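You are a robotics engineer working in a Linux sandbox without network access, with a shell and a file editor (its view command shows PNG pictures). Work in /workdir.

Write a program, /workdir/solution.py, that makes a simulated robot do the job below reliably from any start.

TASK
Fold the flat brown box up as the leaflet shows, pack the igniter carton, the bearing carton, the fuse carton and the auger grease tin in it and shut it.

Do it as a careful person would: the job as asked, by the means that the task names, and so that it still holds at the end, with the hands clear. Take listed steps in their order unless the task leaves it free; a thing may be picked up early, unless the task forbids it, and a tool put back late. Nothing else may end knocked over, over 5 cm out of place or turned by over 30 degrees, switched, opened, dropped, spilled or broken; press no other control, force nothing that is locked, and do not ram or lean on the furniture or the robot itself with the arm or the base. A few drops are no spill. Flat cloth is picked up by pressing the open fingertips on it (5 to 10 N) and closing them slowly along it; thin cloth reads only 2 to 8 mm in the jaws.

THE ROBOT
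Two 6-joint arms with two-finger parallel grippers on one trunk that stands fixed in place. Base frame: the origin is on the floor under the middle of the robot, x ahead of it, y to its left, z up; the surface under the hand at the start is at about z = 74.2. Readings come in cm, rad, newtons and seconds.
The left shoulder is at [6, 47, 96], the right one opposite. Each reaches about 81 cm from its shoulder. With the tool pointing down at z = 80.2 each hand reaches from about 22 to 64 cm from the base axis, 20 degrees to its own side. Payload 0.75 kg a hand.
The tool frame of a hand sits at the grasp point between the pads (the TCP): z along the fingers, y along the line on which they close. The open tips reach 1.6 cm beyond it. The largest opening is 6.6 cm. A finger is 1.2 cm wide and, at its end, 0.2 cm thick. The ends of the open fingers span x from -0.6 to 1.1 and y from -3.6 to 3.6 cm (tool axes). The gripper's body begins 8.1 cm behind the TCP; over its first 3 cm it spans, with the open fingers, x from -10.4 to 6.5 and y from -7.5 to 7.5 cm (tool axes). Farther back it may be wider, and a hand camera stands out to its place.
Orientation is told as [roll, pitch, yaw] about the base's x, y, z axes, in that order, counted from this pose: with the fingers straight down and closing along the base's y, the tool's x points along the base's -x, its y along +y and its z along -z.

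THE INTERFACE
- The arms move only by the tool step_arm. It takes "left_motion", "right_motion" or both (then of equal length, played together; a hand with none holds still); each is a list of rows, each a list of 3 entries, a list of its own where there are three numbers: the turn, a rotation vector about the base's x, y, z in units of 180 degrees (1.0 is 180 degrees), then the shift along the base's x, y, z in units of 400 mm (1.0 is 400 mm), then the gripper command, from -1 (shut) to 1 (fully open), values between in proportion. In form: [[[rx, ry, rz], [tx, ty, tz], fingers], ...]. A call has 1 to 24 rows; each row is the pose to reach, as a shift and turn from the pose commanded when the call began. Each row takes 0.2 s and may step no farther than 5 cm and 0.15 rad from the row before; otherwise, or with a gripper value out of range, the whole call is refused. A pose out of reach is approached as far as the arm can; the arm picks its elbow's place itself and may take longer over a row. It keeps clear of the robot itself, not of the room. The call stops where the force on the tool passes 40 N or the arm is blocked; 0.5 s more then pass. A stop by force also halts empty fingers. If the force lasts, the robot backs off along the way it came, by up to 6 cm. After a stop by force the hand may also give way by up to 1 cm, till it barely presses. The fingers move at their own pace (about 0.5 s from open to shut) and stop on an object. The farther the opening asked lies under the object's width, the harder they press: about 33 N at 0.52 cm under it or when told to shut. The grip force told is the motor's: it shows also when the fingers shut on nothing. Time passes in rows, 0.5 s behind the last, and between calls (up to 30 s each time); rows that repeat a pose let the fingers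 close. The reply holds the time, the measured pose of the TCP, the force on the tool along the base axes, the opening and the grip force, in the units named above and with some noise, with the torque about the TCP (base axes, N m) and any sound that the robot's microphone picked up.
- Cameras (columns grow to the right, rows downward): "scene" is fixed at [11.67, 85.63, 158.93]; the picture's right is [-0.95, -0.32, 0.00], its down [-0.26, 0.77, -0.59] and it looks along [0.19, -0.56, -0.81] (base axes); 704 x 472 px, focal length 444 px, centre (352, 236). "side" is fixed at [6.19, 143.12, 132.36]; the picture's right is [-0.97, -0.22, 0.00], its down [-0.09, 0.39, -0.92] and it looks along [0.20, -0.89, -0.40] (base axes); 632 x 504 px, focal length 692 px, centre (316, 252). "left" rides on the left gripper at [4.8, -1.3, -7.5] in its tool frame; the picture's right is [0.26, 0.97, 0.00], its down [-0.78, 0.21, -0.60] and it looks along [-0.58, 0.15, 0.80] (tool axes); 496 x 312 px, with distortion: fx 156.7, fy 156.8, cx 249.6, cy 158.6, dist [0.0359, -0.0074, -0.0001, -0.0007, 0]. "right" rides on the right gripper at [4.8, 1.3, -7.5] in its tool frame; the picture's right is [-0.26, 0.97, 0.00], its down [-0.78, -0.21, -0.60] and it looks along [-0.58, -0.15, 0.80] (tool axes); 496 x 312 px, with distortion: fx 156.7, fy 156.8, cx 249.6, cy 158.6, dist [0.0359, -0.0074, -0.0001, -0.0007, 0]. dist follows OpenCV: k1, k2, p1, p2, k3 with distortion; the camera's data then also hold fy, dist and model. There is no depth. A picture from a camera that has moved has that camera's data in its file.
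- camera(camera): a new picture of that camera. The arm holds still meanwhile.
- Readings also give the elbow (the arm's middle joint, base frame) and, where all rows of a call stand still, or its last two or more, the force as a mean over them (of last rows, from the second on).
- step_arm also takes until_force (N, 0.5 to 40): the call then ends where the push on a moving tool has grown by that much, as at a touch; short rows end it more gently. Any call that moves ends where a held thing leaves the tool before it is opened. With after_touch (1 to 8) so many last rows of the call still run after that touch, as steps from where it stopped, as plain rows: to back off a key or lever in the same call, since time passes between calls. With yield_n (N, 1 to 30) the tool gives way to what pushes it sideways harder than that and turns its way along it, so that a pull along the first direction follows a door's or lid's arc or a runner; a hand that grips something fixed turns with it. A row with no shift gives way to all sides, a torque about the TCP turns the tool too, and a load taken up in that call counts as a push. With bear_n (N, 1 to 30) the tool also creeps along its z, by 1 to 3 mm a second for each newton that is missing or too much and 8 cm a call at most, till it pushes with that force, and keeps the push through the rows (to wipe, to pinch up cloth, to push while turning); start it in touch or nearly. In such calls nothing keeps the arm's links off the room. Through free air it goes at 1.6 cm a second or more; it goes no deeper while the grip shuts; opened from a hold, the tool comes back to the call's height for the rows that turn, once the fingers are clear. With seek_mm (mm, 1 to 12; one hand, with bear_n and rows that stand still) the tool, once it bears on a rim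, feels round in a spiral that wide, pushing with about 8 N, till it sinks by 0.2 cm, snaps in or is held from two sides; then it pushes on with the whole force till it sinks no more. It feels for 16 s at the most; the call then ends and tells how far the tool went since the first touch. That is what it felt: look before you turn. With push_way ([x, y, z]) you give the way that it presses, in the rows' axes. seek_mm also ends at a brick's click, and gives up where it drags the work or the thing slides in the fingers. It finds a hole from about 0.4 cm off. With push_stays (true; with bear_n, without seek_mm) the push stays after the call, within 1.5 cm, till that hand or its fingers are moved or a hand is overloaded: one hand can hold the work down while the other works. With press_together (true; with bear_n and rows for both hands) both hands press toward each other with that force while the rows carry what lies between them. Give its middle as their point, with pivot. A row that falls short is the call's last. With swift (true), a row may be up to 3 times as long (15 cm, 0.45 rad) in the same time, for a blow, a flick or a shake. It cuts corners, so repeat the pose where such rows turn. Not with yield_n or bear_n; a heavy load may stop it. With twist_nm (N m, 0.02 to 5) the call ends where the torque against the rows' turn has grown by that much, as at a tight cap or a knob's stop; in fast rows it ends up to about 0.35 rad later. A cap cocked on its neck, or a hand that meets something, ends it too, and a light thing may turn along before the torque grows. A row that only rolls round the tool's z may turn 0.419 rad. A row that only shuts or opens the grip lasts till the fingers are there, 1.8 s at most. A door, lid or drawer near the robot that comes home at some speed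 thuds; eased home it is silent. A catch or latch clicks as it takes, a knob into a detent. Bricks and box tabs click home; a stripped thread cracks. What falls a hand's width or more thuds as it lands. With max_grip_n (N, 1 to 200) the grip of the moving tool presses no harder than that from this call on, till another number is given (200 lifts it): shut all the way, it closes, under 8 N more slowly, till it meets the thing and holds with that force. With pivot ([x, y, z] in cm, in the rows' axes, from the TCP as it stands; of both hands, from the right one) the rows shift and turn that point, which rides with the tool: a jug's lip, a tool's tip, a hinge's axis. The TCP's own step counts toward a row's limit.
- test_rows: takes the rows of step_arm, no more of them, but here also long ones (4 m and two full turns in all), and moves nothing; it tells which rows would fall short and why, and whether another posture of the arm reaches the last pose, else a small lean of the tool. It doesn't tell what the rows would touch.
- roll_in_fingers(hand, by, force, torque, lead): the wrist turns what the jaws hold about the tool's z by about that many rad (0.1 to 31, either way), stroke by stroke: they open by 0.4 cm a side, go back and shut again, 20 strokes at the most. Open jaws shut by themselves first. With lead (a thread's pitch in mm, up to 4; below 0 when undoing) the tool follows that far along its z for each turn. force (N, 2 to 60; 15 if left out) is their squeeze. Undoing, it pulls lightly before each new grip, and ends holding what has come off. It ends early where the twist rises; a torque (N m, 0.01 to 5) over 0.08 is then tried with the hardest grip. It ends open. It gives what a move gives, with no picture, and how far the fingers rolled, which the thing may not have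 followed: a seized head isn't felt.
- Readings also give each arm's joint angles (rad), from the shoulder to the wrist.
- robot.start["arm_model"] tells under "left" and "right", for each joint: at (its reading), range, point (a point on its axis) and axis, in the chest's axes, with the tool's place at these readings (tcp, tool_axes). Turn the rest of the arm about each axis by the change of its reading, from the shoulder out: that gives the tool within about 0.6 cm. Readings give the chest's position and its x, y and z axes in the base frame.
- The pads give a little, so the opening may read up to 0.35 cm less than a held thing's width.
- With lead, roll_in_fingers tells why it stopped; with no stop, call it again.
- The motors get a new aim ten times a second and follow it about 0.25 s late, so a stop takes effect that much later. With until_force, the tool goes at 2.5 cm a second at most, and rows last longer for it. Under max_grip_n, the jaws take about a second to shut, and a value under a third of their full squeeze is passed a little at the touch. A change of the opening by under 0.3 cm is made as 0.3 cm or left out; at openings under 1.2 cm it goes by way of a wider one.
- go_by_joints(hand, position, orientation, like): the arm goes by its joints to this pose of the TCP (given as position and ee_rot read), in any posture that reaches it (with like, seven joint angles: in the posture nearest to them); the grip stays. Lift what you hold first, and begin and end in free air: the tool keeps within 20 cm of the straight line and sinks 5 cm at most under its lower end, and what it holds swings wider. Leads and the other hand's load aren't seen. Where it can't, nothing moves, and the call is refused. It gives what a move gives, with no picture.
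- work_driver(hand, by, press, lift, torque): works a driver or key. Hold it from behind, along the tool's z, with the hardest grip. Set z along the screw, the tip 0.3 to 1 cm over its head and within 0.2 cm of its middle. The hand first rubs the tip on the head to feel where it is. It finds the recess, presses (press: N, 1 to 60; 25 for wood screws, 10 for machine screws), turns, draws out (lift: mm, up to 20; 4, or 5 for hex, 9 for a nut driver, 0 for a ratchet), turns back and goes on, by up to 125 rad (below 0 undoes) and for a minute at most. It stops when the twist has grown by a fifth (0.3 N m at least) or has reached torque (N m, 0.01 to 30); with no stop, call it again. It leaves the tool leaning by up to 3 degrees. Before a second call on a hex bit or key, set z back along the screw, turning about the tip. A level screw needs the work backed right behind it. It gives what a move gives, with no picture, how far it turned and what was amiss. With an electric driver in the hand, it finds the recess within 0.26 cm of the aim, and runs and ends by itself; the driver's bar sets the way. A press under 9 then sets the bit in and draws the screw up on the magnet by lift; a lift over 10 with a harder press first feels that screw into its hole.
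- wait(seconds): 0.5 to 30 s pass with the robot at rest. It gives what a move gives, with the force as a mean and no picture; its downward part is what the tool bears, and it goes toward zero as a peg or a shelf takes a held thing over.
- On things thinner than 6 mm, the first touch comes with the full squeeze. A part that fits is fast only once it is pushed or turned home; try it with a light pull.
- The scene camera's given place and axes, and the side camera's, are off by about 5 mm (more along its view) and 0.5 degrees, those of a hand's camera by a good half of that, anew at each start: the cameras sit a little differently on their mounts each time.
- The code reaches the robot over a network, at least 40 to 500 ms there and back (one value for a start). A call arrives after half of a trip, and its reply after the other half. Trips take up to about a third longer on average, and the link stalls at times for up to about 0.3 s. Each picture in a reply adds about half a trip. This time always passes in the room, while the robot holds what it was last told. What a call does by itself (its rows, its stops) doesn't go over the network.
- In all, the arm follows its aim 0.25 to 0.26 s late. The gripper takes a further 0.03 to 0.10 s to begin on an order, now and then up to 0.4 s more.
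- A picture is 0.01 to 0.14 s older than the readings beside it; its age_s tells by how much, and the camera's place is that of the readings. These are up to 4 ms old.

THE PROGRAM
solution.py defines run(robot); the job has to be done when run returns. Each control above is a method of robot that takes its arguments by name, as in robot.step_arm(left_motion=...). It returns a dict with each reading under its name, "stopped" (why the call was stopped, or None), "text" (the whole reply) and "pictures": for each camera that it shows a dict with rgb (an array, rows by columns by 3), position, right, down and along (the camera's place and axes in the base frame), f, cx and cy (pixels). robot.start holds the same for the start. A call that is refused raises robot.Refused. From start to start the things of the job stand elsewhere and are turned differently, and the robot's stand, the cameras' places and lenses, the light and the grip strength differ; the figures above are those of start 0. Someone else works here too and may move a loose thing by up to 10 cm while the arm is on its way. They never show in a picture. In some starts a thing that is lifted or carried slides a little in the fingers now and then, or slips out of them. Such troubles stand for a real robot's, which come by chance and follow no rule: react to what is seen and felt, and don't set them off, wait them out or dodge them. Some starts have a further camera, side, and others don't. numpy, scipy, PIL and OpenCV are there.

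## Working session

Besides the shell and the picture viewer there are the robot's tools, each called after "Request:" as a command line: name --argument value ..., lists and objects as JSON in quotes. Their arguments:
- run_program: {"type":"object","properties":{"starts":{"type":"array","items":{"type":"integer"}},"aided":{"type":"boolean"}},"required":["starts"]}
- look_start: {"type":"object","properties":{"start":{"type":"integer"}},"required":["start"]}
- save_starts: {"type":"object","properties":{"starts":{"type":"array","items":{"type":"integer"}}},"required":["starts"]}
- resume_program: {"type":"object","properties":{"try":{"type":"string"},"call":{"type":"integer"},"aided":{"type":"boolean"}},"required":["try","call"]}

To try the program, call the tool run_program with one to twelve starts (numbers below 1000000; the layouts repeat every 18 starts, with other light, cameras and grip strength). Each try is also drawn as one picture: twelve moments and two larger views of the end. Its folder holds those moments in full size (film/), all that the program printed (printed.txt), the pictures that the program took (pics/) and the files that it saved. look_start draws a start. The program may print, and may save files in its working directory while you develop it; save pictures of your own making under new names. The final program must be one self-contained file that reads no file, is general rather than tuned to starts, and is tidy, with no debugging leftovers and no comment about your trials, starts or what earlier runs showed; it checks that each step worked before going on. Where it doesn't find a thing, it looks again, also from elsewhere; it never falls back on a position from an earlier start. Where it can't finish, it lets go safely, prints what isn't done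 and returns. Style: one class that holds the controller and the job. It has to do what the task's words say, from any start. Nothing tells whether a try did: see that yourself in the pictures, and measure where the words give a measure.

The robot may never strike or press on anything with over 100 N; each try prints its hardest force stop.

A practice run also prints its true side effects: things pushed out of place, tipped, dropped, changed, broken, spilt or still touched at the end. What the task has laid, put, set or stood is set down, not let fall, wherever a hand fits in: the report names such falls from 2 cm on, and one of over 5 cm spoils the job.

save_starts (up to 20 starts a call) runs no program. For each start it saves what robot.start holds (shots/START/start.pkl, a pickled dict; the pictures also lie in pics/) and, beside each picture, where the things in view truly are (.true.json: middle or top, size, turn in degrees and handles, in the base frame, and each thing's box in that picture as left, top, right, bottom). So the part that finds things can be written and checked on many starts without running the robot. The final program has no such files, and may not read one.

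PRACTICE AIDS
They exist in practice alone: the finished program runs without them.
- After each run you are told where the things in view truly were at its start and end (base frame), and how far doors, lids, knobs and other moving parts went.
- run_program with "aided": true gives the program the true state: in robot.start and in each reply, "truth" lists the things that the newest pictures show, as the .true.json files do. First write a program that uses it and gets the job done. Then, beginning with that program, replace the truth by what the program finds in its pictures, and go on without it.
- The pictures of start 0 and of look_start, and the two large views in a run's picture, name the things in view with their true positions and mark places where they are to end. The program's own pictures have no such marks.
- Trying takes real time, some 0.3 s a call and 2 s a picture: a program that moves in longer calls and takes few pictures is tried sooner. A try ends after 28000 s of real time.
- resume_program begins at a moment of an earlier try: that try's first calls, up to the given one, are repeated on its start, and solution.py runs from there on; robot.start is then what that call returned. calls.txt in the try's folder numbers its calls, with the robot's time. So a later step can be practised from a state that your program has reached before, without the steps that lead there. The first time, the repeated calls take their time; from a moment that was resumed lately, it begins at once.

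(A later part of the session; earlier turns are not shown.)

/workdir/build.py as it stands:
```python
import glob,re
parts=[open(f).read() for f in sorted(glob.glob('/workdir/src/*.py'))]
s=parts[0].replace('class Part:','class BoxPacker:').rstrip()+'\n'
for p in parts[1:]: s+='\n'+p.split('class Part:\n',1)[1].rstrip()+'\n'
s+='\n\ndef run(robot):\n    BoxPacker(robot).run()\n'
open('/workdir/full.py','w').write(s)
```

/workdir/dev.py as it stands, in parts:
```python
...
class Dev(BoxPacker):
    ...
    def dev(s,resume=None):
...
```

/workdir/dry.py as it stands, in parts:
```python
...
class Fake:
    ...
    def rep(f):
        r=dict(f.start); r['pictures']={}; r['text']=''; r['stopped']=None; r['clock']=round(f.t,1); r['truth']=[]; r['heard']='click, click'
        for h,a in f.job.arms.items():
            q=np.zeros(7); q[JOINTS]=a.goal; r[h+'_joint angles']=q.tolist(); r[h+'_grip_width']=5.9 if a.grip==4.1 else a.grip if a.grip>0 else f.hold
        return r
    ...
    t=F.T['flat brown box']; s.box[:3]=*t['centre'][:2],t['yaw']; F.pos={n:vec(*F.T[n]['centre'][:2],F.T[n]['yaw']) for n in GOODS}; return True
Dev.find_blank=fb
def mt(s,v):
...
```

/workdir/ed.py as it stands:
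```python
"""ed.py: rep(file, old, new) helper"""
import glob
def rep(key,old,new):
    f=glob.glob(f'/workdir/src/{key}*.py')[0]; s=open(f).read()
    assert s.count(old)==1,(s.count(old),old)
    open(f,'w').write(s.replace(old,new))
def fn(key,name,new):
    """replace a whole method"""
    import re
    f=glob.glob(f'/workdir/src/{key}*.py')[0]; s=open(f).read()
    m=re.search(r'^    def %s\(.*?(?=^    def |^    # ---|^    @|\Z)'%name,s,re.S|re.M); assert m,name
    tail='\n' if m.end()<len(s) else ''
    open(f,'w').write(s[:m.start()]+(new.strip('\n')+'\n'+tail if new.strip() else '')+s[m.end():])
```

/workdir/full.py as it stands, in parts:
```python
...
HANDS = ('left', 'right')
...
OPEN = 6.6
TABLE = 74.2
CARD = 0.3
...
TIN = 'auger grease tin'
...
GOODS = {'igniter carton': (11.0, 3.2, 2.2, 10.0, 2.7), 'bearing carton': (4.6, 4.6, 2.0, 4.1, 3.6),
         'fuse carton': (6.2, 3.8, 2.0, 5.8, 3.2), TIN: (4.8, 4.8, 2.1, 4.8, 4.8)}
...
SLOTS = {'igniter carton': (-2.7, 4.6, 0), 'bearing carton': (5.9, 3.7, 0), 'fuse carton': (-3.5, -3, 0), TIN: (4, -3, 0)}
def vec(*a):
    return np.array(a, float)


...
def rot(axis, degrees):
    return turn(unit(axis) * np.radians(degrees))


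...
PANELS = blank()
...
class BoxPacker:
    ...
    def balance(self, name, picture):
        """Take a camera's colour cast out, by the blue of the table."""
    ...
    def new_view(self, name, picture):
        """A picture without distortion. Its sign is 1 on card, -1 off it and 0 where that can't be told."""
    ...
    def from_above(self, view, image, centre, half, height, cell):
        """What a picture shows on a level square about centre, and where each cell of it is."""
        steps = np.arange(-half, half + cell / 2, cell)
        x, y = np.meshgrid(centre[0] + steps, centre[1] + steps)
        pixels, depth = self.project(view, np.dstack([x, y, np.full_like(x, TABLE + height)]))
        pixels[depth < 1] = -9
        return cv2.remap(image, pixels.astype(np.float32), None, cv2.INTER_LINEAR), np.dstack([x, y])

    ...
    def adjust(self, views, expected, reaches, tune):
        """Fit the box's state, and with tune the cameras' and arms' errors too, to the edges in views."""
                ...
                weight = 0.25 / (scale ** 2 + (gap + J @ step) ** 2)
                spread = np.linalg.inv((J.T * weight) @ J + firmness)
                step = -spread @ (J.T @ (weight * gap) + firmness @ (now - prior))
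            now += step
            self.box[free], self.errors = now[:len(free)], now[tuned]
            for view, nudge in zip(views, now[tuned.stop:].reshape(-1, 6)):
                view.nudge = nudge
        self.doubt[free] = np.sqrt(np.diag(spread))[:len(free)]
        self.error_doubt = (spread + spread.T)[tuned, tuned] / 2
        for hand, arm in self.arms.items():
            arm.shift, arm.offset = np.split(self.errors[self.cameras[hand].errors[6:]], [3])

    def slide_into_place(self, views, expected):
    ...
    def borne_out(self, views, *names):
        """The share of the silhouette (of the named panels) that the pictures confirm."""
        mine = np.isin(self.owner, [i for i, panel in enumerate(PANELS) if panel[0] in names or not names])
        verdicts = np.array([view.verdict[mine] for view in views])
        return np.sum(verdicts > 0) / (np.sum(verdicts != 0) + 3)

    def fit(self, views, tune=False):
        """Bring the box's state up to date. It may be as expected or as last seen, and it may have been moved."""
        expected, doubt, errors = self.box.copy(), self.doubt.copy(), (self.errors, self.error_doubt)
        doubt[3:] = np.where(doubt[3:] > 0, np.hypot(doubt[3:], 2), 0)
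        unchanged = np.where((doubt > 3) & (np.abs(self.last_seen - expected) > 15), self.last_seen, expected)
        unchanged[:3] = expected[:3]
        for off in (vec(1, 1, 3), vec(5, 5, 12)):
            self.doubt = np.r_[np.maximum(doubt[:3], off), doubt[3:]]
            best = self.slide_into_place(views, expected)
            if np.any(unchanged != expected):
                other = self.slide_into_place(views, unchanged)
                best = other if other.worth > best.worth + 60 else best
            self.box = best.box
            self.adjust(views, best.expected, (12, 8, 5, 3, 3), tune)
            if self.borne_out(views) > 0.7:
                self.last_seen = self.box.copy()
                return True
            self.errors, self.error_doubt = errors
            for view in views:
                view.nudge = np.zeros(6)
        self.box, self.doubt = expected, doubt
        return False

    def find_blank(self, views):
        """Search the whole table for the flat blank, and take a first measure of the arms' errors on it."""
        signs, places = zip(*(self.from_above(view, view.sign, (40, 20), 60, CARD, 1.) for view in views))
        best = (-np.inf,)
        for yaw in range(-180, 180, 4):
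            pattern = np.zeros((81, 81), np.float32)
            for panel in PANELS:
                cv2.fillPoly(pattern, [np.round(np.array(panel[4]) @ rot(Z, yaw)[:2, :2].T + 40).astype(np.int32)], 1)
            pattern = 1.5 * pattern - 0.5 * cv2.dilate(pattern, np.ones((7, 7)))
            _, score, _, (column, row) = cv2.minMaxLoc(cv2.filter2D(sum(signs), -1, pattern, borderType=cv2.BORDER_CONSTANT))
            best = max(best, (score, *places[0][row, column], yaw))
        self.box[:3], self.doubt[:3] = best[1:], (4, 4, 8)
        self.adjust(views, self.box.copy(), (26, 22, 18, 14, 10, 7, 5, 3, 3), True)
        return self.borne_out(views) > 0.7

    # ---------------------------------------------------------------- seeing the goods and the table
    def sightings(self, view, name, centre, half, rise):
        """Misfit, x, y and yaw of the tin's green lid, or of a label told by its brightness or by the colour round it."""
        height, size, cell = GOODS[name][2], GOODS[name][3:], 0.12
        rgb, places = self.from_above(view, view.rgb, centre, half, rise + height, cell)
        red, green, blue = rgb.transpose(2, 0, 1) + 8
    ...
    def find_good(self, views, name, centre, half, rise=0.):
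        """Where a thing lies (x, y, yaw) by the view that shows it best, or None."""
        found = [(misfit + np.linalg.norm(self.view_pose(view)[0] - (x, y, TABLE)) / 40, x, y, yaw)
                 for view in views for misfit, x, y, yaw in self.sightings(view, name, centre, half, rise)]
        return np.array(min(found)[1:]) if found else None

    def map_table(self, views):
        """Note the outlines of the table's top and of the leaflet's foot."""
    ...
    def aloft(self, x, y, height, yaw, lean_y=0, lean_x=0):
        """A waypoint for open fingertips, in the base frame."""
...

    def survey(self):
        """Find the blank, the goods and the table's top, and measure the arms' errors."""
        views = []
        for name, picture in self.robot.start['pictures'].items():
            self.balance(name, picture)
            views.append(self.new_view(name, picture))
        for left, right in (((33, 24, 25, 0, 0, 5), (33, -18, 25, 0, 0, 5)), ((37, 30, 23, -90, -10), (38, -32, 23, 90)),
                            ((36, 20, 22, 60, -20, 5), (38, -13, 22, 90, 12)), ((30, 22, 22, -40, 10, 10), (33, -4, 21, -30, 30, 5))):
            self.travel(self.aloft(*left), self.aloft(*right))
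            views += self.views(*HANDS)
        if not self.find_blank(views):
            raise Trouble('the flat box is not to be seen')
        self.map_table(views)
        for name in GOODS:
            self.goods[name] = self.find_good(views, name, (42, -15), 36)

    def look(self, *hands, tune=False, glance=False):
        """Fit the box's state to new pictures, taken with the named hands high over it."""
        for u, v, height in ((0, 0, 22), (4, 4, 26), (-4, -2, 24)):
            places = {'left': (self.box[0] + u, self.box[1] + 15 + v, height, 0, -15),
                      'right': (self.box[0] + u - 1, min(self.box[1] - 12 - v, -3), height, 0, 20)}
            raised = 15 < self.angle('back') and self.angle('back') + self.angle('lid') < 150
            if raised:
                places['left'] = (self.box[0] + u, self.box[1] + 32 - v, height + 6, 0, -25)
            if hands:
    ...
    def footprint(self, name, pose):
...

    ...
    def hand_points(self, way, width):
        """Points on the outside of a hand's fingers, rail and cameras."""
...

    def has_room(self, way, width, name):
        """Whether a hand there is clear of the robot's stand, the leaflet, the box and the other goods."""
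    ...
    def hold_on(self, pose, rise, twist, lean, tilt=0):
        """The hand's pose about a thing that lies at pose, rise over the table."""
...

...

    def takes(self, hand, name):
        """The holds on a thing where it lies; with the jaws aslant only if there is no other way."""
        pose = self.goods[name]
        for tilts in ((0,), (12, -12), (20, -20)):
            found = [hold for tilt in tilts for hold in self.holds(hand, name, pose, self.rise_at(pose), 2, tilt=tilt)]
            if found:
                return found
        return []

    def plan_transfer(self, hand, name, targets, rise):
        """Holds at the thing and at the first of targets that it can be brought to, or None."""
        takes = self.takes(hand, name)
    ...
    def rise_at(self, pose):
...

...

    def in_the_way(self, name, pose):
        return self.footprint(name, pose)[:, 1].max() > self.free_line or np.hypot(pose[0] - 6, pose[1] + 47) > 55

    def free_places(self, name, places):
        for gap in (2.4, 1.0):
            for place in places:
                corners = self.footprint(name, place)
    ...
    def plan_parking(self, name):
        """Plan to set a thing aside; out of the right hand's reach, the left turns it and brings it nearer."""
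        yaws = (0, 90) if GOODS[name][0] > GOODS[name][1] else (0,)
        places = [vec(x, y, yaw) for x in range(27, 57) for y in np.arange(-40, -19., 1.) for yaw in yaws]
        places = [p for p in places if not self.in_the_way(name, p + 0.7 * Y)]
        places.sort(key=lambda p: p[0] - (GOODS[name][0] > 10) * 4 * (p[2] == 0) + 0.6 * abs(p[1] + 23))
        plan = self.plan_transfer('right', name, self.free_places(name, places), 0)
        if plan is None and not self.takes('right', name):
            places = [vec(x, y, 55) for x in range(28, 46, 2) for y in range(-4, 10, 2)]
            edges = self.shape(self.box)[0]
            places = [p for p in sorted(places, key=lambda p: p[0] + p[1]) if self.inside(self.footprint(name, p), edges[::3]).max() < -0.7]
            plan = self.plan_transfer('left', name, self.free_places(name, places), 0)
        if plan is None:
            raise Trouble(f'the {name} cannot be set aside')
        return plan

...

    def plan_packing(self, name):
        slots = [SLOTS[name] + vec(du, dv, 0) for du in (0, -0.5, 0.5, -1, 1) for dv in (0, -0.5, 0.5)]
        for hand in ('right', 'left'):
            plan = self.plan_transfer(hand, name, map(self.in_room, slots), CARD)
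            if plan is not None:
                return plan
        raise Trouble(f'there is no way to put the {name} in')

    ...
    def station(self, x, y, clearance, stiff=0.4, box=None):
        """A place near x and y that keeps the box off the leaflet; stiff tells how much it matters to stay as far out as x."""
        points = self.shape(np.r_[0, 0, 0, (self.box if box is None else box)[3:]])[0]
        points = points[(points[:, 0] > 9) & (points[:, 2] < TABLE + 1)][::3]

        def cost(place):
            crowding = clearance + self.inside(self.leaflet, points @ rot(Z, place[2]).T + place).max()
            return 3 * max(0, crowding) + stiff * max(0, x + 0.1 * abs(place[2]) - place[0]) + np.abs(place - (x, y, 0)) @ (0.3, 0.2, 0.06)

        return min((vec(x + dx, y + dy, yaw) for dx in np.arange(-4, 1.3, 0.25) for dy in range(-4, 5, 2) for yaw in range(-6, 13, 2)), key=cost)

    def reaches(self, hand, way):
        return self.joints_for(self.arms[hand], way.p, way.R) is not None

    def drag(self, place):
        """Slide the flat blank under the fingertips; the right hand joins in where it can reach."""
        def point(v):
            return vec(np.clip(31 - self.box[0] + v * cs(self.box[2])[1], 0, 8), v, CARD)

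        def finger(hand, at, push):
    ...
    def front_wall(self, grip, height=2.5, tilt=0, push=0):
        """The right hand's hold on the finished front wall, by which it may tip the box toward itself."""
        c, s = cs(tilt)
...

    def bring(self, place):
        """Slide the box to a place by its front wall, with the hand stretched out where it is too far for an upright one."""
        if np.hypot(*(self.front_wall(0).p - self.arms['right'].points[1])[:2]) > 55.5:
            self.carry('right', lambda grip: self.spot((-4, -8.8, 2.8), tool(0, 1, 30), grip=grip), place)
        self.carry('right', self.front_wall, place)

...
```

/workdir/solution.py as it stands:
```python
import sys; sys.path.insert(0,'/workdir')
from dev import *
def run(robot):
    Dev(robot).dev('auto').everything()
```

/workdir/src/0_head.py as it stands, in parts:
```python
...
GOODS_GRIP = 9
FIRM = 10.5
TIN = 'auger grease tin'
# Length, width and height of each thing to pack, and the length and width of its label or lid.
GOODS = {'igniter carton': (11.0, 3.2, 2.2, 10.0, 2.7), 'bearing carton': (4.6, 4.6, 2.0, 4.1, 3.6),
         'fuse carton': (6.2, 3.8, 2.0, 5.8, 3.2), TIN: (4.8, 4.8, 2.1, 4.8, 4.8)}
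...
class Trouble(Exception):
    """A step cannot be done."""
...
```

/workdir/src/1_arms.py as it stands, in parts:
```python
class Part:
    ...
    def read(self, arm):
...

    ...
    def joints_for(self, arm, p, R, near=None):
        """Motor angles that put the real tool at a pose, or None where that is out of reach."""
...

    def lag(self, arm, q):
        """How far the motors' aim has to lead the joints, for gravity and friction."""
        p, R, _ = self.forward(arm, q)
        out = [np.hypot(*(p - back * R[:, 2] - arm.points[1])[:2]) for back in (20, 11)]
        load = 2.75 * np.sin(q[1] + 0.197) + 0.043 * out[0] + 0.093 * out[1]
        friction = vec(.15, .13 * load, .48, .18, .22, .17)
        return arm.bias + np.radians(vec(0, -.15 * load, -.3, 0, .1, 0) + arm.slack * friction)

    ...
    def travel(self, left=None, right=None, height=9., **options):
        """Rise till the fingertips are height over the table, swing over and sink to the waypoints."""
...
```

```bash
cd /workdir && rm -rf src_076 && cp -r src src_076 && cat > e1.py <<'E'
from ed import *
fn('3','holds','''
    def holds(self, hand, name, pose, rise, slack, leans=LEANS, tilt=0, reach=EASY_REACH):
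        """Ways for a hand to hold a thing that lies at pose: twist, lean, tilt and joint angles, the best first."""
        length, width = GOODS[name][:2]
        arm = self.arms[hand]
        for lean in leans:
            found = []
            for twist in range(0, 360, 20 if name == TIN else 90 if length == width else 180):
                way = self.hold_on(pose, rise, twist, lean, tilt)
                q = self.joints_for(arm, way.p, way.R) if self.stretch(hand, way) <= reach else None
                if q is None or abs(q[5]) > 2.8 or q[4] < 0.3:
                    continue
                if self.has_room(way, min(OPEN, width + slack), name):
                    found.append((abs(q[5]) + 2 * abs(q[3]), twist, lean, tilt, q))
            yield from (hold[1:] for hold in sorted(found, key=lambda hold: hold[0]))
''')
fn('3','takes','''
    def takes(self, hand, name):
        """The holds on a thing where it lies; at full stretch or with the jaws aslant only if there is no other way."""
        pose = self.goods[name]
        for tilts, reach in (((0,), EASY_REACH), ((0,), FULL_REACH), ((12, -12), FULL_REACH), ((20, -20), FULL_REACH)):
            found = [hold for tilt in tilts
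                     for hold in self.holds(hand, name, pose, self.rise_at(pose), 2, tilt=tilt, reach=reach)]
            if found:
                return found
        return []
''')
rep('0',"FIRM = 10.5\n","FIRM = 10.5\nEASY_REACH, FULL_REACH = 55.5, 58\nLEANS = (0, 12, -12, 22, -22, 32, -32, 40, -40)\n")
rep('1','''    def lag(self, arm, q):''','''    def reaches(self, hand, way):
        return self.joints_for(self.arms[hand], way.p, way.R) is not None

    def stretch(self, hand, way):
        """How far out from its shoulder a waypoint takes an arm's wrist."""
        return np.hypot(*(way.p - 20 * way.R[:, 2] - self.arms[hand].points[1])[:2])

    def lag(self, arm, q):''')
fn('4','reaches','')
rep('5',"np.hypot(*(self.front_wall(0).p - self.arms['right'].points[1])[:2]) > 55.5","self.stretch('right', self.front_wall(0)) > EASY_REACH")
rep('4',"for dy in range(-4, 5, 2)","for dy in range(-4, 3, 2)")
fn('3','plan_packing','''
    def plan_packing(self, name):
        """Plan to put a thing in its slot, or else to where it is easier to get at."""
        slots = [SLOTS[name] + vec(du, dv, 0) for du in (0, -0.5, 0.5, -1, 1) for dv in (0, -0.5, 0.5)]
        return (self.plan_transfer('right', name, map(self.in_room, slots), CARD)
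                or self.plan_transfer('left', name, map(self.in_room, slots), CARD) or self.plan_parking(name))
''')
fn('2','find_blank','''
    def find_blank(self, views):
        """Search the whole table for the flat blank, and take a first measure of the arms' errors on it."""
        signs, places = zip(*(self.from_above(view, view.sign, (40, 20), 60, CARD, 1.) for view in views))
        best, errors = (-np.inf,), (self.errors, self.error_doubt)
        for yaw in range(-180, 180, 4):
            pattern = np.zeros((81, 81), np.float32)
            for panel in PANELS:
                cv2.fillPoly(pattern, [np.round(np.array(panel[4]) @ rot(Z, yaw)[:2, :2].T + 40).astype(np.int32)], 1)
            pattern = 1.5 * pattern - 0.5 * cv2.dilate(pattern, np.ones((7, 7)))
            scores = cv2.filter2D(sum(signs), -1, pattern, borderType=cv2.BORDER_CONSTANT)
            _, score, _, (column, row) = cv2.minMaxLoc(scores)
            best = max(best, (score, *places[0][row, column], yaw))
        self.box[:3], self.doubt[:3] = best[1:], (4, 4, 8)
        self.adjust(views, self.box.copy(), (26, 22, 18, 14, 10, 7, 5, 3, 3), True)
        if self.borne_out(views) > 0.7:
            return True
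        self.set_errors(*errors)
        return False
''')
rep('2','''        self.error_doubt = (spread + spread.T)[tuned, tuned] / 2
        for hand, arm in self.arms.items():
            arm.shift, arm.offset = np.split(self.errors[self.cameras[hand].errors[6:]], [3])
''','''        self.set_errors(self.errors, (spread + spread.T)[tuned, tuned] / 2)

    def set_errors(self, errors, doubt):
        self.errors, self.error_doubt = errors, doubt
        for hand, arm in self.arms.items():
            arm.shift, arm.offset = np.split(errors[self.cameras[hand].errors[6:]], [3])
''')
rep('2',"            self.errors, self.error_doubt = errors\n","            self.set_errors(*errors)\n")
fn('3','survey','''
    def survey(self):
        """Find the blank, the goods and the table's top, and measure the arms' errors."""
        views = []
        for name, picture in self.robot.start['pictures'].items():
            self.balance(name, picture)
            views.append(self.new_view(name, picture))
        tour = (((33, 24, 25, 0, 0, 5), (33, -18, 25, 0, 0, 5)),
                ((37, 30, 23, -90, -10), (38, -32, 23, 90)),
                ((36, 20, 22, 60, -20, 5), (38, -13, 22, 90, 12)),
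                ((30, 22, 22, -40, 10, 10), (33, -4, 21, -30, 30, 5)))
        for shift in (0, -4, 4):
            for places in tour:
                self.travel(*(self.aloft(x, y + shift, *rest) for x, y, *rest in places))
                views += self.views(*HANDS)
            if self.find_blank(views):
                break
            views = self.views()
        else:
            raise Trouble('the flat box is not to be seen')
        self.map_table(views)
        for name in GOODS:
            self.goods[name] = self.find_good(views, name, (42, -15), 36)
''')
E
python3 e1.py && python3 build.py && nproc && (python3 dry.py $(seq -f r%g 0 59) > /tmp/d0.txt 2>&1 & python3 dry.py $(seq -f r%g 60 119) > /tmp/d1.txt 2>&1 & python3 dry.py $(seq 0 17) > /tmp/d2.txt 2>&1; wait); grep -c "== shut" /tmp/d[012].txt; grep -h -B4 "BACK OFF\|FAILED" /tmp/d[012].txt | cut -c1-220; grep "START\|  >" /tmp/d2.txt | cut -c1-120
```

```text
2
/tmp/d0.txt:59
/tmp/d1.txt:59
/tmp/d2.txt:18
== lid_up calls 221 pics 137 clock 446 l j2<35 j3>55 j5>39 j4<62 j6<54 r j2<43 j3>75 j5>32 j4<29 j6<52
== wings calls 296 pics 199 clock 583 r j2<55 j3>54 j5>40 j4<18 j6<68 l j2<35 j3>88 j5>30 j4<76 j6<105
  > beari [  37.  -24. -130.] -> [5.9 3.7 0. ] right (90, 12, 0)
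TROUBLE 316 the fuse carton cannot be set aside ['<lambda>:975', 'put_in:971', 'transfer:870', 'plan_packing:963'] 
FAILED RuntimeError('strict') ['pack:975', 'attempt:1516', 'recover:80']
--
START r94
   box [32. 29. 11.] leaf [ 61.  35. -81.] lo -31 [ 33. -23.  -0.] [  53.  -19. -129.] [40. -1.  5.] [ 45.   5. 151.]
== prepare calls 4 pics 8 clock 16 l j2<29 j3>52 j5>56 j4<16 j6<86 r j2<16 j3>84 j5>45 j4<20 j6<69
  > fuse  [40. -1.  5.] -> [ 51. -23.  90.] right (0, 12, 0)
BACK OFF Trouble('the auger grease tin cannot be set aside') ['clear_the_table', 'transfer', 'plan_parking']
START 0
  > auger [48. -9. 30.] -> [ 35. -23.   0.] right (20, 12, 0)
  > ignit [  25.   -4. -105.] -> [ 46. -23.   0.] right (180, 0, 12)
  > fuse  [ 46.   7. 137.] -> [28. -4. 55.] left (180, 12, 0)
  > beari [ 27. -23.   0.] -> [5.9 3.7 0. ] right (270, 12, 0)
START 1
  > beari [ 60. -23. 119.] -> [ 27. -23.   0.] right (270, 12, 0)
  > beari [ 27. -23.   0.] -> [5.9 3.7 0. ] right (180, 12, 0)
START 2
  > beari [ 25. -11. -21.] -> [ 39. -23.   0.] right (180, 12, 0)
  > fuse  [26.  1. 69.] -> [ 46. -23.  90.] right (0, 0, 12)
  > auger [44.  3. 21.] -> [ 53. -23.   0.] right (20, 22, 0)
  > beari [ 39. -23.   0.] -> [5.9 3.7 0. ] right (0, 12, 0)
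START 3
  > beari [ 23.  -6. -85.] -> [ 50. -23.   0.] right (270, 12, 0)
  > auger [ 44.  -5. 112.] -> [ 56. -25.   0.] right (300, 12, 0)
  > beari [ 50. -23.   0.] -> [5.9 3.7 0. ] right (0, 12, 0)
START 4
  > auger [ 53. -12. -42.] -> [ 27. -29.   0.] right (120, 12, 0)
  > beari [ 51. -25. 140.] -> [5.9 3.7 0. ] right (180, 12, 0)
START 5
  > beari [ 52. -13.  29.] -> [ 27. -23.   0.] right (0, 12, 0)
  > auger [ 51.  -2. -59.] -> [ 41. -23.   0.] right (140, 32, 0)
  > ignit [ 39.  -0. 118.] -> [ 52. -23.   0.] right (0, 12, 0)
  > beari [ 27. -23.   0.] -> [5.9 3.7 0. ] right (180, 12, 0)
START 6
  > beari [54. -9. 97.] -> [ 35. -23.   0.] right (270, 22, 0)
  > beari [ 35. -23.   0.] -> [5.9 3.7 0. ] right (0, 12, 0)
START 7
  > fuse  [42. -2. 94.] -> [ 56. -25.  90.] right (0, 12, 0)
  > beari [ 27. -23.   0.] -> [5.9 3.7 0. ] right (270, 12, 0)
START 8
  > beari [ 24. -10. -98.] -> [ 35. -23.   0.] right (270, 12, 0)
  > auger [ 44.   0. 168.] -> [ 55. -23.   0.] right (240, 22, 0)
  > beari [ 35. -23.   0.] -> [5.9 3.7 0. ] right (0, 12, 0)
START 9
  > auger [ 25. -14. -73.] -> [ 30. -25.   0.] right (220, 12, 0)
  > beari [  22.  -26. -153.] -> [5.9 3.7 0. ] right (180, -32, 0)
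START 10
  > auger [  57.   -8. -125.] -> [ 27. -30.   0.] right (180, 32, 0)
  > beari [ 33. -36. -99.] -> [5.9 3.7 0. ] right (0, 12, 0)
START 11
  > fuse  [57. -8. 66.] -> [ 35. -23.   0.] right (0, 32, 0)
  > beari [ 47. -24.  48.] -> [5.9 3.7 0. ] right (270, 12, 0)
START 12
  > beari [ 53. -25. -90.] -> [5.9 3.7 0. ] right (90, 12, 0)
START 13
  > auger [ 48.  -3. 100.] -> [ 33. -23.   0.] right (340, 22, 0)
  > beari [ 27. -23.   0.] -> [5.9 3.7 0. ] right (180, 12, 0)
START 14
  > beari [ 27. -23.   0.] -> [5.9 3.7 0. ] right (270, 12, 0)
START 15
  > beari [ 35. -23.   0.] -> [5.9 3.7 0. ] right (0, 12, 0)
START 16
  > beari [  44.  -25. -164.] -> [5.9 3.7 0. ] right (180, 12, 0)
START 17
  > auger [ 53. -13. 173.] -> [ 39. -23.   0.] right (220, 12, 0)
  > ignit [45. -4. -6.] -> [ 50. -23.   0.] right (0, 12, 0)
  > beari [ 25. -22.  86.] -> [5.9 3.7 0. ] right (90, 12, 0)
```

```bash
cd /workdir && cat > /tmp/r25.py <<'E'
import sys; sys.argv=['dry.py','r25','r94']
sys.path.insert(0,'/workdir')
import dev
op=dev.BoxPacker.plan_parking
def plan(s,name):
    try: return op(s,name)
    except dev.Trouble:
        print(name,s.goods,s.free_line,s.stations,[t[:3] for t in s.takes('right',name)][:20]); raise
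dev.BoxPacker.plan_parking=plan
exec(open('/workdir/dry.py').read())
E
python3 /tmp/r25.py | grep -v "^==" | cut -c1-800
```

```text
START r25
   box [ 31.   8. -14.] leaf [ 66.   2. -90.] lo -54 [ 44. -38. -80.] [  37.  -24. -130.] [ 23. -32.  94.] [ 33. -17.  18.]
  > beari [  37.  -24. -130.] -> [5.9 3.7 0. ] right (90, 12, 0)
fuse carton {'igniter carton': array([31.54, -0.26, -3.  ]), 'bearing carton': array([40.09, -1.61, -3.  ]), 'fuse carton': array([ 22.64, -32.48,  94.45]), 'auger grease tin': array([ 27., -23.,   0.])} -19 {'far': array([32.5,  7.3,  0. ]), 'near': array([39.7,  5. ,  0. ])} []
TROUBLE 316 the fuse carton cannot be set aside ['<lambda>:975', 'put_in:971', 'transfer:870', 'plan_packing:963', 'plan:6'] 
FAILED RuntimeError('strict') ['pack:975', 'attempt:1516', 'recover:80']

START r94
   box [32. 29. 11.] leaf [ 61.  35. -81.] lo -31 [ 33. -23.  -0.] [  53.  -19. -129.] [40. -1.  5.] [ 45.   5. 151.]
  > fuse  [40. -1.  5.] -> [ 51. -23.  90.] right (0, 12, 0)
auger grease tin {'igniter carton': array([ 33.26, -22.76,  -0.48]), 'bearing carton': array([ 44., -23.,   0.]), 'fuse carton': array([ 51., -23.,  90.]), 'auger grease tin': array([ 45.25,   5.48, 151.28])} -19 {'far': array([32.5,  7.3,  0. ]), 'near': array([40.45,  5.  ,  6.  ])} [(260, 32, 0), (280, 32, 0), (240, 32, 0), (60, -32, 0), (100, -32, 0), (280, 40, 0), (240, 40, 0)]
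BACK OFF Trouble('the auger grease tin cannot be set aside') ['clear_the_table', 'transfer', 'plan', 'plan_parking']
```

```bash
cd /workdir && cat > /tmp/r25.py <<'E'
import sys; sys.argv=['dry.py','r25']
sys.path.insert(0,'/workdir')
import dev
from dev import *
op=dev.BoxPacker.plan_parking
def plan(s,name):
    try: return op(s,name)
    except dev.Trouble:
        for tilt in (0,12,-12,20,-20):
          for tw in (0,180):
            o=[]
            for lean in LEANS:
                w=s.hold_on(s.goods[name],0,tw,lean,tilt); q=s.joints_for(s.arms['right'],w.p,w.R)
                P=s.hand_points(w,5.8); h=P[:,2]-TABLE
                o.append(('--' if q is None else '%d/%d'%(np.degrees(q[4]),np.degrees(q[5])))+('' if s.has_room(w,5.8,name) else 'X'))
            print(tilt,tw,*o)
        raise
dev.BoxPacker.plan_parking=plan
exec(open('/workdir/dry.py').read())
E
python3 /tmp/r25.py | grep -v "^==" | cut -c1-800
```

```text
START r25
   box [ 31.   8. -14.] leaf [ 66.   2. -90.] lo -54 [ 44. -38. -80.] [  37.  -24. -130.] [ 23. -32.  94.] [ 33. -17.  18.]
  > beari [  37.  -24. -130.] -> [5.9 3.7 0. ] right (90, 12, 0)
0 0 20/-53X 16/-103X 32/-31X 21/-144X 42/-22X 31/-166X 52/-17X --X 60/-14X
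0 180 20/126X 32/148X 16/75X 42/157X 21/35X 52/162X 31/13X 60/165X 40/3X
12 0 35/-68X 32/-96X 43/-48X 33/-120X 51/-37X 39/-141X 59/-29X 44/-153X 66/-24X
12 180 --X --X --X --X 19/-14X --X 34/-19X --X 44/-23X
-12 0 11/-1X --X 27/-2X 19/165X 38/-2X 34/160X 49/-2X 44/156X 57/-3X
-12 180 35/111X 43/131X 32/83X 51/142X 34/59X 59/150X 39/38X 66/155X 45/26X
20 0 44/-73X 41/-95X 50/-55X 42/-114X 57/-43X 46/-131X 65/-35X 50/-143X 71/-29X
20 180 15/-130X 27/-158X --X 37/-166X 28/-39X 48/-171X 43/-36X --X 54/-38X
-20 0 15/48X --X 27/21X 28/140X 38/13X 43/143X 48/8X 53/141X 55/5X
-20 180 44/106X 50/124X 41/84X 57/136X 42/65X 65/144X 46/48X 71/150X 50/36X
TROUBLE 316 the fuse carton cannot be set aside ['<lambda>:975', 'put_in:971', 'transfer:870', 'plan_packing:963', 'plan:7'] 
FAILED RuntimeError('strict') ['pack:975', 'attempt:1516', 'recover:80']
```

```bash
cd /workdir && python3 -c "import black" 2>&1 | tail -1; python3 -c "import pyflakes" 2>&1 | tail -1; python3 -c "import pycodestyle" 2>&1 | tail -1; cat > e1.py <<'E'
from ed import *
rep('3',"for x in range(27, 57)","for x in range(27, 62)")
rep('3',"""        for tilts, reach in (((0,), EASY_REACH), ((0,), FULL_REACH), ((12, -12), FULL_REACH), ((20, -20), FULL_REACH)):
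            found = [hold for tilt in tilts
""","""        for slant, reach in [(0, EASY_REACH)] + [(slant, FULL_REACH) for slant in (0, 12, 20, 28)]:
            found = [hold for tilt in dict.fromkeys((slant, -slant))
""")
E
python3 e1.py; python3 build.py; python3 dry.py r25 r94 0 | grep -v "^==" | cut -c1-200; awk 'length>120' full.py | wc -l; for f in src/*.py; do echo $f $(awk 'length>120' $f | wc -l); done
```

```text
ModuleNotFoundError: No module named 'black'
ModuleNotFoundError: No module named 'pyflakes'
ModuleNotFoundError: No module named 'pycodestyle'
START r25
   box [ 31.   8. -14.] leaf [ 66.   2. -90.] lo -54 [ 44. -38. -80.] [  37.  -24. -130.] [ 23. -32.  94.] [ 33. -17.  18.]
  > beari [  37.  -24. -130.] -> [5.9 3.7 0. ] right (90, 12, 0)
  > fuse  [ 23. -32.  94.] -> [-3.5 -3.   0. ] right (180, 0, -28)
START r94
   box [32. 29. 11.] leaf [ 61.  35. -81.] lo -31 [ 33. -23.  -0.] [  53.  -19. -129.] [40. -1.  5.] [ 45.   5. 151.]
  > fuse  [40. -1.  5.] -> [ 51. -23.  90.] right (0, 12, 0)
BACK OFF Trouble('the auger grease tin cannot be set aside') ['clear_the_table', 'transfer', 'plan_parking']
START 0
  > auger [48. -9. 30.] -> [ 35. -23.   0.] right (20, 12, 0)
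  > ignit [  25.   -4. -105.] -> [ 46. -23.   0.] right (180, 0, 12)
  > fuse  [ 46.   7. 137.] -> [ 56. -25.  90.] right (0, 0, -28)
  > beari [ 27. -23.   0.] -> [5.9 3.7 0. ] right (270, 12, 0)
59
src/0_head.py 6
src/1_arms.py 4
src/2_sight.py 10
src/3_goods.py 10
src/4_sides.py 8
src/5_front.py 10
src/6_lid.py 9
src/9_tail.py 2
```

```bash
cd /workdir && cat > e1.py <<'E'
from ed import *
rep('3',"[(0, EASY_REACH)] + [(slant, FULL_REACH) for slant in (0, 12, 20, 28)]","((0, EASY_REACH), (0, FULL_REACH), (12, FULL_REACH), (20, FULL_REACH), (28, EASY_REACH))")
fn('3','in_the_way','''
    def in_the_way(self, name, pose):
        """Whether a thing lies where the box will be folded, or where the right hand could hardly fetch it then."""
        far = np.linalg.norm(pose[:2] - self.arms['right'].points[1, :2]) > FULL_REACH + 2
        return far or self.footprint(name, pose)[:, 1].max() > self.free_line
''')
E
python3 e1.py; python3 build.py; (python3 dry.py $(seq -f r%g 0 99) > /tmp/d0.txt 2>&1 & python3 dry.py $(seq -f r%g 100 181) $(seq 0 17) > /tmp/d1.txt 2>&1; wait); grep -c "== shut" /tmp/d[01].txt; grep -h -B4 "BACK OFF\|FAILED" /tmp/d[01].txt | cut -c1-220; sed -n '/START 0/,$p' /tmp/d1.txt | grep "START\|  >" | grep -v "beari.*5.9 3.7.*12, 0" | cut -c1-120
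```

```text
Still running in the background as job /tmp/bash_jobs.1000/f4209db870ea (pid 12333).
```

```bash
cd /workdir && cp full.py pre_tidy.py && for f in src/*.py; do echo "## $f"; awk 'length>120 {print FNR": "$0}' $f; done
```

```text
## src/0_head.py
27: SLOTS = {'igniter carton': (-2.7, 4.6, 0), 'bearing carton': (5.9, 3.7, 0), 'fuse carton': (-3.5, -3, 0), TIN: (4, -3, 0)}
72:               ('inner', 'rim', (0, -14.73), (0, -1), mirrored([(3.8, -19.3), (4.05, -19.6), (7.25, -19.6), (7.5, -19.3), (9.53, -19.3), (9.85, -14.73)])),
79:                 ('front ear', end + 'side', (0, -8.8), (0, -1), [(10.45, -8.8), (10.45, -14.7), (13.85, -14.7), (14.87, -12.85), (14.87, -8.8)]),
80:                 ('back ear', end + 'side', (0, 8.8), (0, 1), [(10.45, 8.8), (14.87, 8.8), (14.87, 12.7), (13.85, 14.53), (10.45, 14.53)]),
81:                 ('wing', 'lid', (9.67, 0), (1, 0), [(9.67, 14.6), (11, 15.2), (12.5, 16.9), (13.8, 19.3), (13.8, 29.1), (9.67, 30.7)])):
82:             panels.append((end + name, parent, np.multiply(crease, (m, 1)), np.multiply(way, (m, 1)), np.multiply(outline, (m, 1))[::m]))
## src/1_arms.py
126:         lifted = self.joints_for(arm, poses[2][0] + (min(ends) - now) * Z, poses[2][1], q) if now < min(ends) - 0.1 else None
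204:                                            float(np.clip(grip / 3.3 - 1, -1, 1))] for p, R, grip in (r[h] for _, r in rows)]
207:             short = [float(cm) + 15 * float(rad) for cm, rad in re.findall(r'short by ([\d.]+) cm and ([\d.]+) rad', text)]
253:         """Come to just over the waypoints that ways() gives, in stages that each correct the aim, with a look on the way."""
## src/2_sight.py
27:         K = np.array([[picture['f'], 0, picture['cx'] - .5], [0, picture.get('fy', picture['f']), picture['cy'] - .5], Z])
49:         return [self.new_view(name, self.call('camera', camera=name)['pictures'][name]) for name in names or self.cameras]
139:         view.verdict = exposed * covered[:, 0] * np.where(inside * outside < -0.8, np.sign(inside), -1. * (inside * outside > 0.8))
206:             return SimpleNamespace(worth=cover - 40 * np.sum(((box - expected)[free] / self.doubt[free]) ** 2), box=box, expected=expected)
215:                 best = max([best] + [rated(best.box + size * k * way) for k in (-2, -1, 1, 2)], key=lambda trial: trial.worth)
268:         """Misfit, x, y and yaw of the tin's green lid, or of a label told by its brightness or by the colour round it."""
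272:         image = cv2.morphologyEx(green - np.maximum(red, blue) if name == TIN else rgb.min(2), cv2.MORPH_CLOSE, np.ones((5, 5)))
280:             rim, label = (tuple(np.linspace(ring, np.roll(ring, 1, 0), 12).round().astype(int).clip(0, len(rgb) - 1).T[::-1]) for ring in rings)
282:             hue = {'igniter carton': r > 1.12 * g, 'bearing carton': b > max(1.04 * r, g), 'fuse carton': g > 1.1 * b and 0.8 * g < r < 1.3 * g}
292:                 misfit = np.abs(np.sort(sides)[::-1] * cell - size).sum() + 4 * abs(full - (0.785 if name == TIN else 0.95))
## src/3_goods.py
6:         return SimpleNamespace(p=vec(x, y, TABLE + height) - 1.6 * R[:, 2], R=R, touch=1.6 * Z, grip=OPEN, push=np.zeros(3), q=None)
40:                 self.travel(**{hand: self.aloft(min(places[hand][0], 41), *places[hand][1:]) for hand in hands}, height=22 if raised else 9)
49:         for left, right in (((33, 26, 12, -90, -30), (33, -8, 12, 90, 28)), ((39, 20, 13, 90, -12), (40, -8, 11, 0, 30, 10)),
50:                             ((33, 30, 14, 0, -25), (32, -1, 13, -90, 10)), ((35, 20, 12, -60, -50), (34, -6, 12, 20, 50)),
85:             if other != name and pose is not None and self.inside(self.footprint(other, pose), points[height < 2.5]).max() > -0.35:
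89:         return not np.any((np.linalg.norm(edges[:, None, :2] - points[:, :2], axis=2) < 0.6) & (edges[:, None, 2] > points[:, 2] - 0.5))
94:         p = vec(*pose[:2], TABLE + rise + 0.55 + 0.6 * abs(cs(lean)[1]) + 0.8 * cs(lean)[0] + abs(tilt) / 40) - 0.8 * R[:, 2]
214:                 if self.inside(self.table, corners).min() > 0.8 and self.inside(self.leaflet, corners).max() < -3 and all(
229:             places = [p for p in sorted(places, key=lambda p: p[0] + p[1]) if self.inside(self.footprint(name, p), edges[::3]).max() < -0.7]
239:             names = sorted((name for name in GOODS if self.in_the_way(name, self.goods[name])), key=lambda name: self.goods[name][1])
## src/4_sides.py
4:         """A place near x and y that keeps the box off the leaflet; stiff tells how much it matters to stay as far out as x."""
10:             return 3 * max(0, crowding) + stiff * max(0, x + 0.1 * abs(place[2]) - place[0]) + np.abs(place - (x, y, 0)) @ (0.3, 0.2, 0.06)
12:         return min((vec(x + dx, y + dy, yaw) for dx in np.arange(-4, 1.3, 0.25) for dy in range(-4, 3, 2) for yaw in range(-6, 13, 2)), key=cost)
28:             self.approach(lambda: {hand: finger(hand, at, 0) for hand, at in points.items()}, gaps=(3, 0.7), max_grip_n=200)
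35:             self.box[:3], self.doubt[:3] = (place if both else np.r_[place[:2], start[2] / 2]), 1 + np.abs(gap) / 5 + (0, 0, 8 * (not both))
58:         """Lift a flat side: both hands pinch from its edge to the floor, tilt, take a deeper hold in turn and bend it."""
95:             pivots.update({hand: vec(m * (15.0 - self.arms[hand].width - 0.3), pivots[hand][1], self.tip(hand)[2]) for hand in HANDS})
112:             return self.spot((m * u, -4.5, height), tool(90, 28, m * np.interp(u, [10, 15], [0, 2])), m * X, OPEN, OPEN, push)
## src/5_front.py
18:             point = vec(m * 10.2, e * 9.35, height + tilt / 9) + reach * vec(-m * s, e * c, 0) + (0.55 * abs(s) + 0.15 + gap) * out
23:         start, before = np.clip(self.angle(name) - (3 if m > 0 else 10), -90, -10 if m > 0 else -25), self.box[:3].copy()
26:         self.move(**{hand: [finger(angle, 1, np.interp(angle, [30, 80], [6, 4]), push=4) for angle in np.linspace(start, 100, 11)]
63:             return self.spot((10.35, -1, 2.8 + 36.4 * np.tan(np.radians(tilt))), tool(90, -25 - tilt), grip=grip, push=-push * Z)
97:             push = np.interp(angle, [0, 30, 110, 140, 170, 180], [3, 5, 7, 10, 10, 4]) * (vec(0, c, -s) if angle < 90 else -Z)
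116:         """Squeeze the double wall shut, then stroke down it with a light grip, so that its tabs drop into their slots."""
130:             self.move(right=changed(self.here('right', (0.4 - self.tip('right')[2]) * Z), push=-10 * Z), step=0.3, dwell=3)
154:         self.attempt('rolling the front wall over', self.close_front, lambda: self.angle('front') > 83 and self.clicks > 0, 4)
162:         return self.spot((0, -9.3 + 0.5 * c - height * s, 0.5 * s + height * c), tool(0, 1 + tilt), grip=grip, push=-push * Z)
165:         """Slide the box to a place by its front wall, with the hand stretched out where it is too far for an upright one."""
## src/6_lid.py
19:             self.approach(lambda: {'right': self.front_wall(3, 1), 'left': finger(4, 4, 5)}, gaps=(5.5, 2, 0), height=7, max_grip_n=200)
48:             return self.grasp(hinge + m * 9.67 * X + 13 * along + 1.9 * across - back * pointing, pointing, m * s * X - c * inward, grip)
87:             (hinge, along, inward), (c, s) = self.lid_frame(share * self.angle('back'), share * self.angle('lid')), cs(angle)
131:         self.attempt('bringing the box nearer', lambda: self.bring(PACKING_PLACE), lambda: np.all(np.abs(self.box[:3] - PACKING_PLACE) < (2, 2, 7)))
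135:         """The left hand swings the lid over and then backs the box up; the right tucks the flap in and presses the lid home."""
153:             return self.grasp((on_lid + on_flap) / 2 - back * pointing, pointing, closing, np.linalg.norm(on_lid - on_flap))
158:             return self.grasp(hinge + 14.71 * along - 0.15 * inward - width / 2 * closing, np.cross(closing, X), closing, width, push * inward)
161:         self.approach(lambda: {'right': rim(), 'left': pusher(back, lid, 1, shift=8)}, gaps=(2, 0.5), height=22, max_grip_n=200)
165:         path = [(back, lid)] + [p for p in ((35, 10), (50, 12), (70, 12), (88, 14), (90, 25), (90, 32), (90, 42), (90, 52)) if sum(p) > back + lid]
## src/9_tail.py
44:                   ('the far side', self.far_side), ('the near side', self.near_side), ('the front ears', self.front_ears),
45:                   ('the front wall', self.fold_front), ('the back ears', self.back_ears), ('the back wall', self.lid_up),
```

```bash
cat /tmp/bash_jobs.1000/f4209db870ea/stdout; cd /workdir; grep -h -o "lleaf -[0-9.]* [a-z_]*\|rleaf -[0-9.]* [a-z_]*\|[lr]stand -[0-9.]* [a-z_]*" /tmp/d[01].txt | awk '{k=$1" "$3; n[k]++; if($2<m[k])m[k]=$2} END{for(k in n)print k,n[k],m[k]}'
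```

```text
/tmp/d0.txt:100
/tmp/d1.txt:96
== shut calls 381 pics 242 clock 749 l j2<34 j3>89 j5>30 j4<79 j6<140 r j2<31 j3>64 j5>28 j4<93 j6<56
START r125
   box [46. 21. -5.] leaf [ 81.  33. -81.] lo -40 [ 22. -20.  94.] [  39.  -12. -169.] [ 52. -14. 128.] [ 44. -28. 107.]
== prepare calls 4 pics 8 clock 15 l j2<11 j3>75 j5>56 j4<16 j6<86 r j2<16 j3>84 j5>45 j4<20 j6<69
BACK OFF Trouble('the igniter carton cannot be set aside') ['clear_the_table', 'transfer', 'plan_parking']
--
  > fuse  [ 59. -16. 154.] -> [ 29. -26.  90.] right (180, 40, 0)
  > ignit [  26.   -2. -116.] -> [ 55. -24.   0.] right (180, 0, 12)
== clear_the_table calls 40 pics 16 clock 78 r j2<58 j3>61 j5>37 j4<47 j6<159
TROUBLE 65 the right hand cannot reach [46.5  1.9 76.1] ['step:1150', 'bs:65', 'break_side:1076', 'shut:1060', 'bear:383', 'move:288'] 
FAILED RuntimeError('strict') ['far_side:1535', 'fold_side:1152', 'attempt:1518', 'recover:80']
--
START r141
   box [ 43.  35. -25.] leaf [ 76.  35. -96.] lo -26 [ 42. -10.  85.] [ 45.   9. -89.] [ 27. -18. -75.] [ 57.  -2. 107.]
== prepare calls 4 pics 8 clock 15 l j2<18 j3>68 j5>56 j4<16 j6<86 r j2<16 j3>77 j5>45 j4<20 j6<69
  > fuse  [ 27. -18. -75.] -> [ 27. -23.   0.] right (180, 12, 0)
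BACK OFF Trouble('the auger grease tin cannot be set aside') ['clear_the_table', 'transfer', 'plan_parking']
--
== clear_the_table calls 40 pics 16 clock 78 r j2<56 j3>61 j5>17 j4<38 j6<69
== far_side calls 96 pics 47 clock 195 l j2<46 j3>74 j5>20 j4<92 j6<172 r j2<67 j3>35 j5>18 j4<82 j6<146 hands 2.7 sweep_side
== near_side calls 144 pics 68 clock 278 l j2<47 j3>73 j5>16 j4<62 j6<168 r j2<55 j3>69 j5>26 j4<48 j6<91 hands 2.9 break_side lstand 0.6 shut
TROUBLE 159 the right hand cannot reach [46.8  3.1 76.7] ['bend_both:1202', 'bend_ear:1182', 'move:288'] 
FAILED RuntimeError('strict') ['front_ears:1541', 'fold_ears:1207', 'attempt:1518', 'recover:80']
START 0
  > auger [48. -9. 30.] -> [ 35. -23.   0.] right (20, 12, 0)
  > ignit [  25.   -4. -105.] -> [ 46. -23.   0.] right (180, 0, 12)
  > fuse  [ 46.   7. 137.] -> [28. -4. 55.] left (180, 12, 0)
START 1
START 2
  > beari [ 25. -11. -21.] -> [ 39. -23.   0.] right (180, 12, 0)
  > fuse  [26.  1. 69.] -> [ 46. -23.  90.] right (0, 0, 12)
  > auger [44.  3. 21.] -> [ 53. -23.   0.] right (20, 22, 0)
START 3
  > beari [ 23.  -6. -85.] -> [ 50. -23.   0.] right (270, 12, 0)
  > auger [ 44.  -5. 112.] -> [ 58. -23.   0.] right (300, 12, 0)
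  > auger [ 58. -23.   0.] -> [ 4. -3.  0.] right (60, 12, 0)
START 4
  > auger [ 53. -12. -42.] -> [ 27. -29.   0.] right (120, 12, 0)
START 5
  > beari [ 52. -13.  29.] -> [ 27. -23.   0.] right (0, 12, 0)
  > auger [ 51.  -2. -59.] -> [ 41. -23.   0.] right (140, 32, 0)
  > ignit [ 39.  -0. 118.] -> [ 52. -23.   0.] right (0, 12, 0)
START 6
  > beari [54. -9. 97.] -> [ 35. -23.   0.] right (270, 22, 0)
  > auger [45. -8. 15.] -> [ 57. -23.   0.] right (20, 12, 0)
  > auger [ 57. -23.   0.] -> [ 4. -3.  0.] right (60, 12, 0)
START 7
  > fuse  [42. -2. 94.] -> [ 56. -23.  90.] right (0, 12, 0)
START 8
  > beari [ 24. -10. -98.] -> [ 35. -23.   0.] right (270, 12, 0)
  > auger [ 44.   0. 168.] -> [ 57. -23.   0.] right (240, 22, 0)
  > auger [ 57. -23.   0.] -> [ 4. -3.  0.] right (60, 12, 0)
START 9
  > auger [ 25. -14. -73.] -> [ 30. -25.   0.] right (220, 12, 0)
  > beari [  22.  -26. -153.] -> [5.9 3.7 0. ] right (180, -32, 0)
START 10
  > auger [  57.   -8. -125.] -> [ 27. -30.   0.] right (180, 32, 0)
START 11
  > fuse  [57. -8. 66.] -> [ 35. -23.   0.] right (0, 32, 0)
START 12
START 13
  > auger [ 48.  -3. 100.] -> [ 56. -23.   0.] right (300, 22, 0)
START 14
START 15
START 16
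START 17
  > auger [ 53. -13. 173.] -> [ 39. -23.   0.] right (220, 12, 0)
  > ignit [45. -4. -6.] -> [ 50. -23.   0.] right (0, 12, 0)
lleaf lift_front 5 -1.8
lleaf bend_wing 5 -2.9
lleaf bend_ear 2 -0.6
lstand bend_ear 8 -2.0
lleaf carry 9 -2.0
rstand bend_ear 2 -0.1
```

```bash
cd /workdir; cat /tmp/d[01].txt | awk '/^START/{s=$2} /^   box/{b=$0} /lleaf -|stand -/{match($0,/(lleaf|[lr]stand) -[0-9.]* [a-z_]*/); print s, substr(b,1,50), $2, substr($0,RSTART,RLENGTH)}'; cat /tmp/d1.txt | awk '/^START/{s=$2} /^   box/{b=$0} /^TROUBLE/{print s,b}'; cat > /tmp/lay2.py <<'E'
import json,glob,numpy as np,re
for n in range(18):
    for f in sorted(glob.glob(f'/workdir/runs/07[46]_start*/')):
        pass
E
grep -rh -o "box leaflet middle \[[^]]*\], turned [-0-9.]*" runs/*/*.txt 2>/dev/null | sort | uniq | head -30; ls runs/076_start18 | head -8
```

```text
r3    box [29. 14. 15.] leaf [  60.   17. -100.] lo - near_side lleaf -2.0 carry
r3    box [29. 14. 15.] leaf [  60.   17. -100.] lo - front_ears lleaf -1.6 carry
r3    box [29. 14. 15.] leaf [  60.   17. -100.] lo - fold_front lleaf -0.8 lift_front
r12    box [ 33.  34. -16.] leaf [  61.   42. -101.] l back_ears lstand -2.0 bend_ear
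r12    box [ 33.  34. -16.] leaf [  61.   42. -101.] l wings lleaf -0.8 bend_wing
r29    box [28. 22.  1.] leaf [ 60.  22. -94.] lo -40  near_side lleaf -1.6 carry
r29    box [28. 22.  1.] leaf [ 60.  22. -94.] lo -40  front_ears lleaf -1.4 carry
r29    box [28. 22.  1.] leaf [ 60.  22. -94.] lo -40  fold_front lleaf -0.4 lift_front
r29    box [28. 22.  1.] leaf [ 60.  22. -94.] lo -40  back_ears lstand -0.1 bend_ear
r58    box [ 34.  32. -13.] leaf [  61.   30. -100.] l back_ears lstand -0.1 bend_ear
r65    box [28. 22. -6.] leaf [  61.   20. -103.] lo - near_side lleaf -2.0 carry
r65    box [28. 22. -6.] leaf [  61.   20. -103.] lo - front_ears lleaf -1.6 carry
r65    box [28. 22. -6.] leaf [  61.   20. -103.] lo - fold_front lleaf -0.7 lift_front
r65    box [28. 22. -6.] leaf [  61.   20. -103.] lo - back_ears lleaf -0.0 bend_ear
r88    box [32. 27.  9.] leaf [ 60.  22. -96.] lo -37  near_side lleaf -1.9 carry
r88    box [32. 27.  9.] leaf [ 60.  22. -96.] lo -37  front_ears lleaf -1.6 carry
r88    box [32. 27.  9.] leaf [ 60.  22. -96.] lo -37  fold_front lleaf -0.6 lift_front
r88    box [32. 27.  9.] leaf [ 60.  22. -96.] lo -37  back_ears lstand -0.1 bend_ear
r111    box [30. 13.  0.] leaf [ 60.  24. -79.] lo -51  back_ears lstand -0.5 bend_ear
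r111    box [30. 13.  0.] leaf [ 60.  24. -79.] lo -51  wings lleaf -2.9 bend_wing
r112    box [30. 31. 15.] leaf [ 62.  43. -97.] lo -29  back_ears lstand -0.8 bend_ear
r112    box [30. 31. 15.] leaf [ 62.  43. -97.] lo -29  wings lleaf -0.2 bend_wing
r127    box [ 28.  14. -10.] leaf [ 61.  30. -83.] lo - wings lleaf -0.1 bend_wing
r149    box [ 29.  15. -14.] leaf [  60.   28. -100.] l fold_front lleaf -1.8 lift_front
r149    box [ 29.  15. -14.] leaf [  60.   28. -100.] l back_ears lleaf -0.6 bend_ear
r167    box [30. 26.  4.] leaf [ 60.  26. -83.] lo -35  back_ears lstand -0.1 bend_ear
r167    box [30. 26.  4.] leaf [ 60.  26. -83.] lo -35  wings lleaf -1.8 bend_wing
14    box [44. 24. -3.] leaf [ 77.  35. -92.] lo -40  near_side lleaf -0.2 carry
r126    box [ 27.  33. -22.] leaf [  60.   44. -101.] lo -32 [  26.   -2. -116.] [ 40. -10. -60.] [ 59. -16. 154.] [ 33.  -2. -21.]
r150    box [27. 33. 14.] leaf [  62.   45. -101.] lo -29 [33.  3. 34.] [ 45. -17.  86.] [ 36. -13.  -5.] [ 44.   5. 122.]
calls.txt
film
film.png
fit_113.pkl
fit_118.pkl
fit_146.pkl
fit_150.pkl
fit_171.pkl
```

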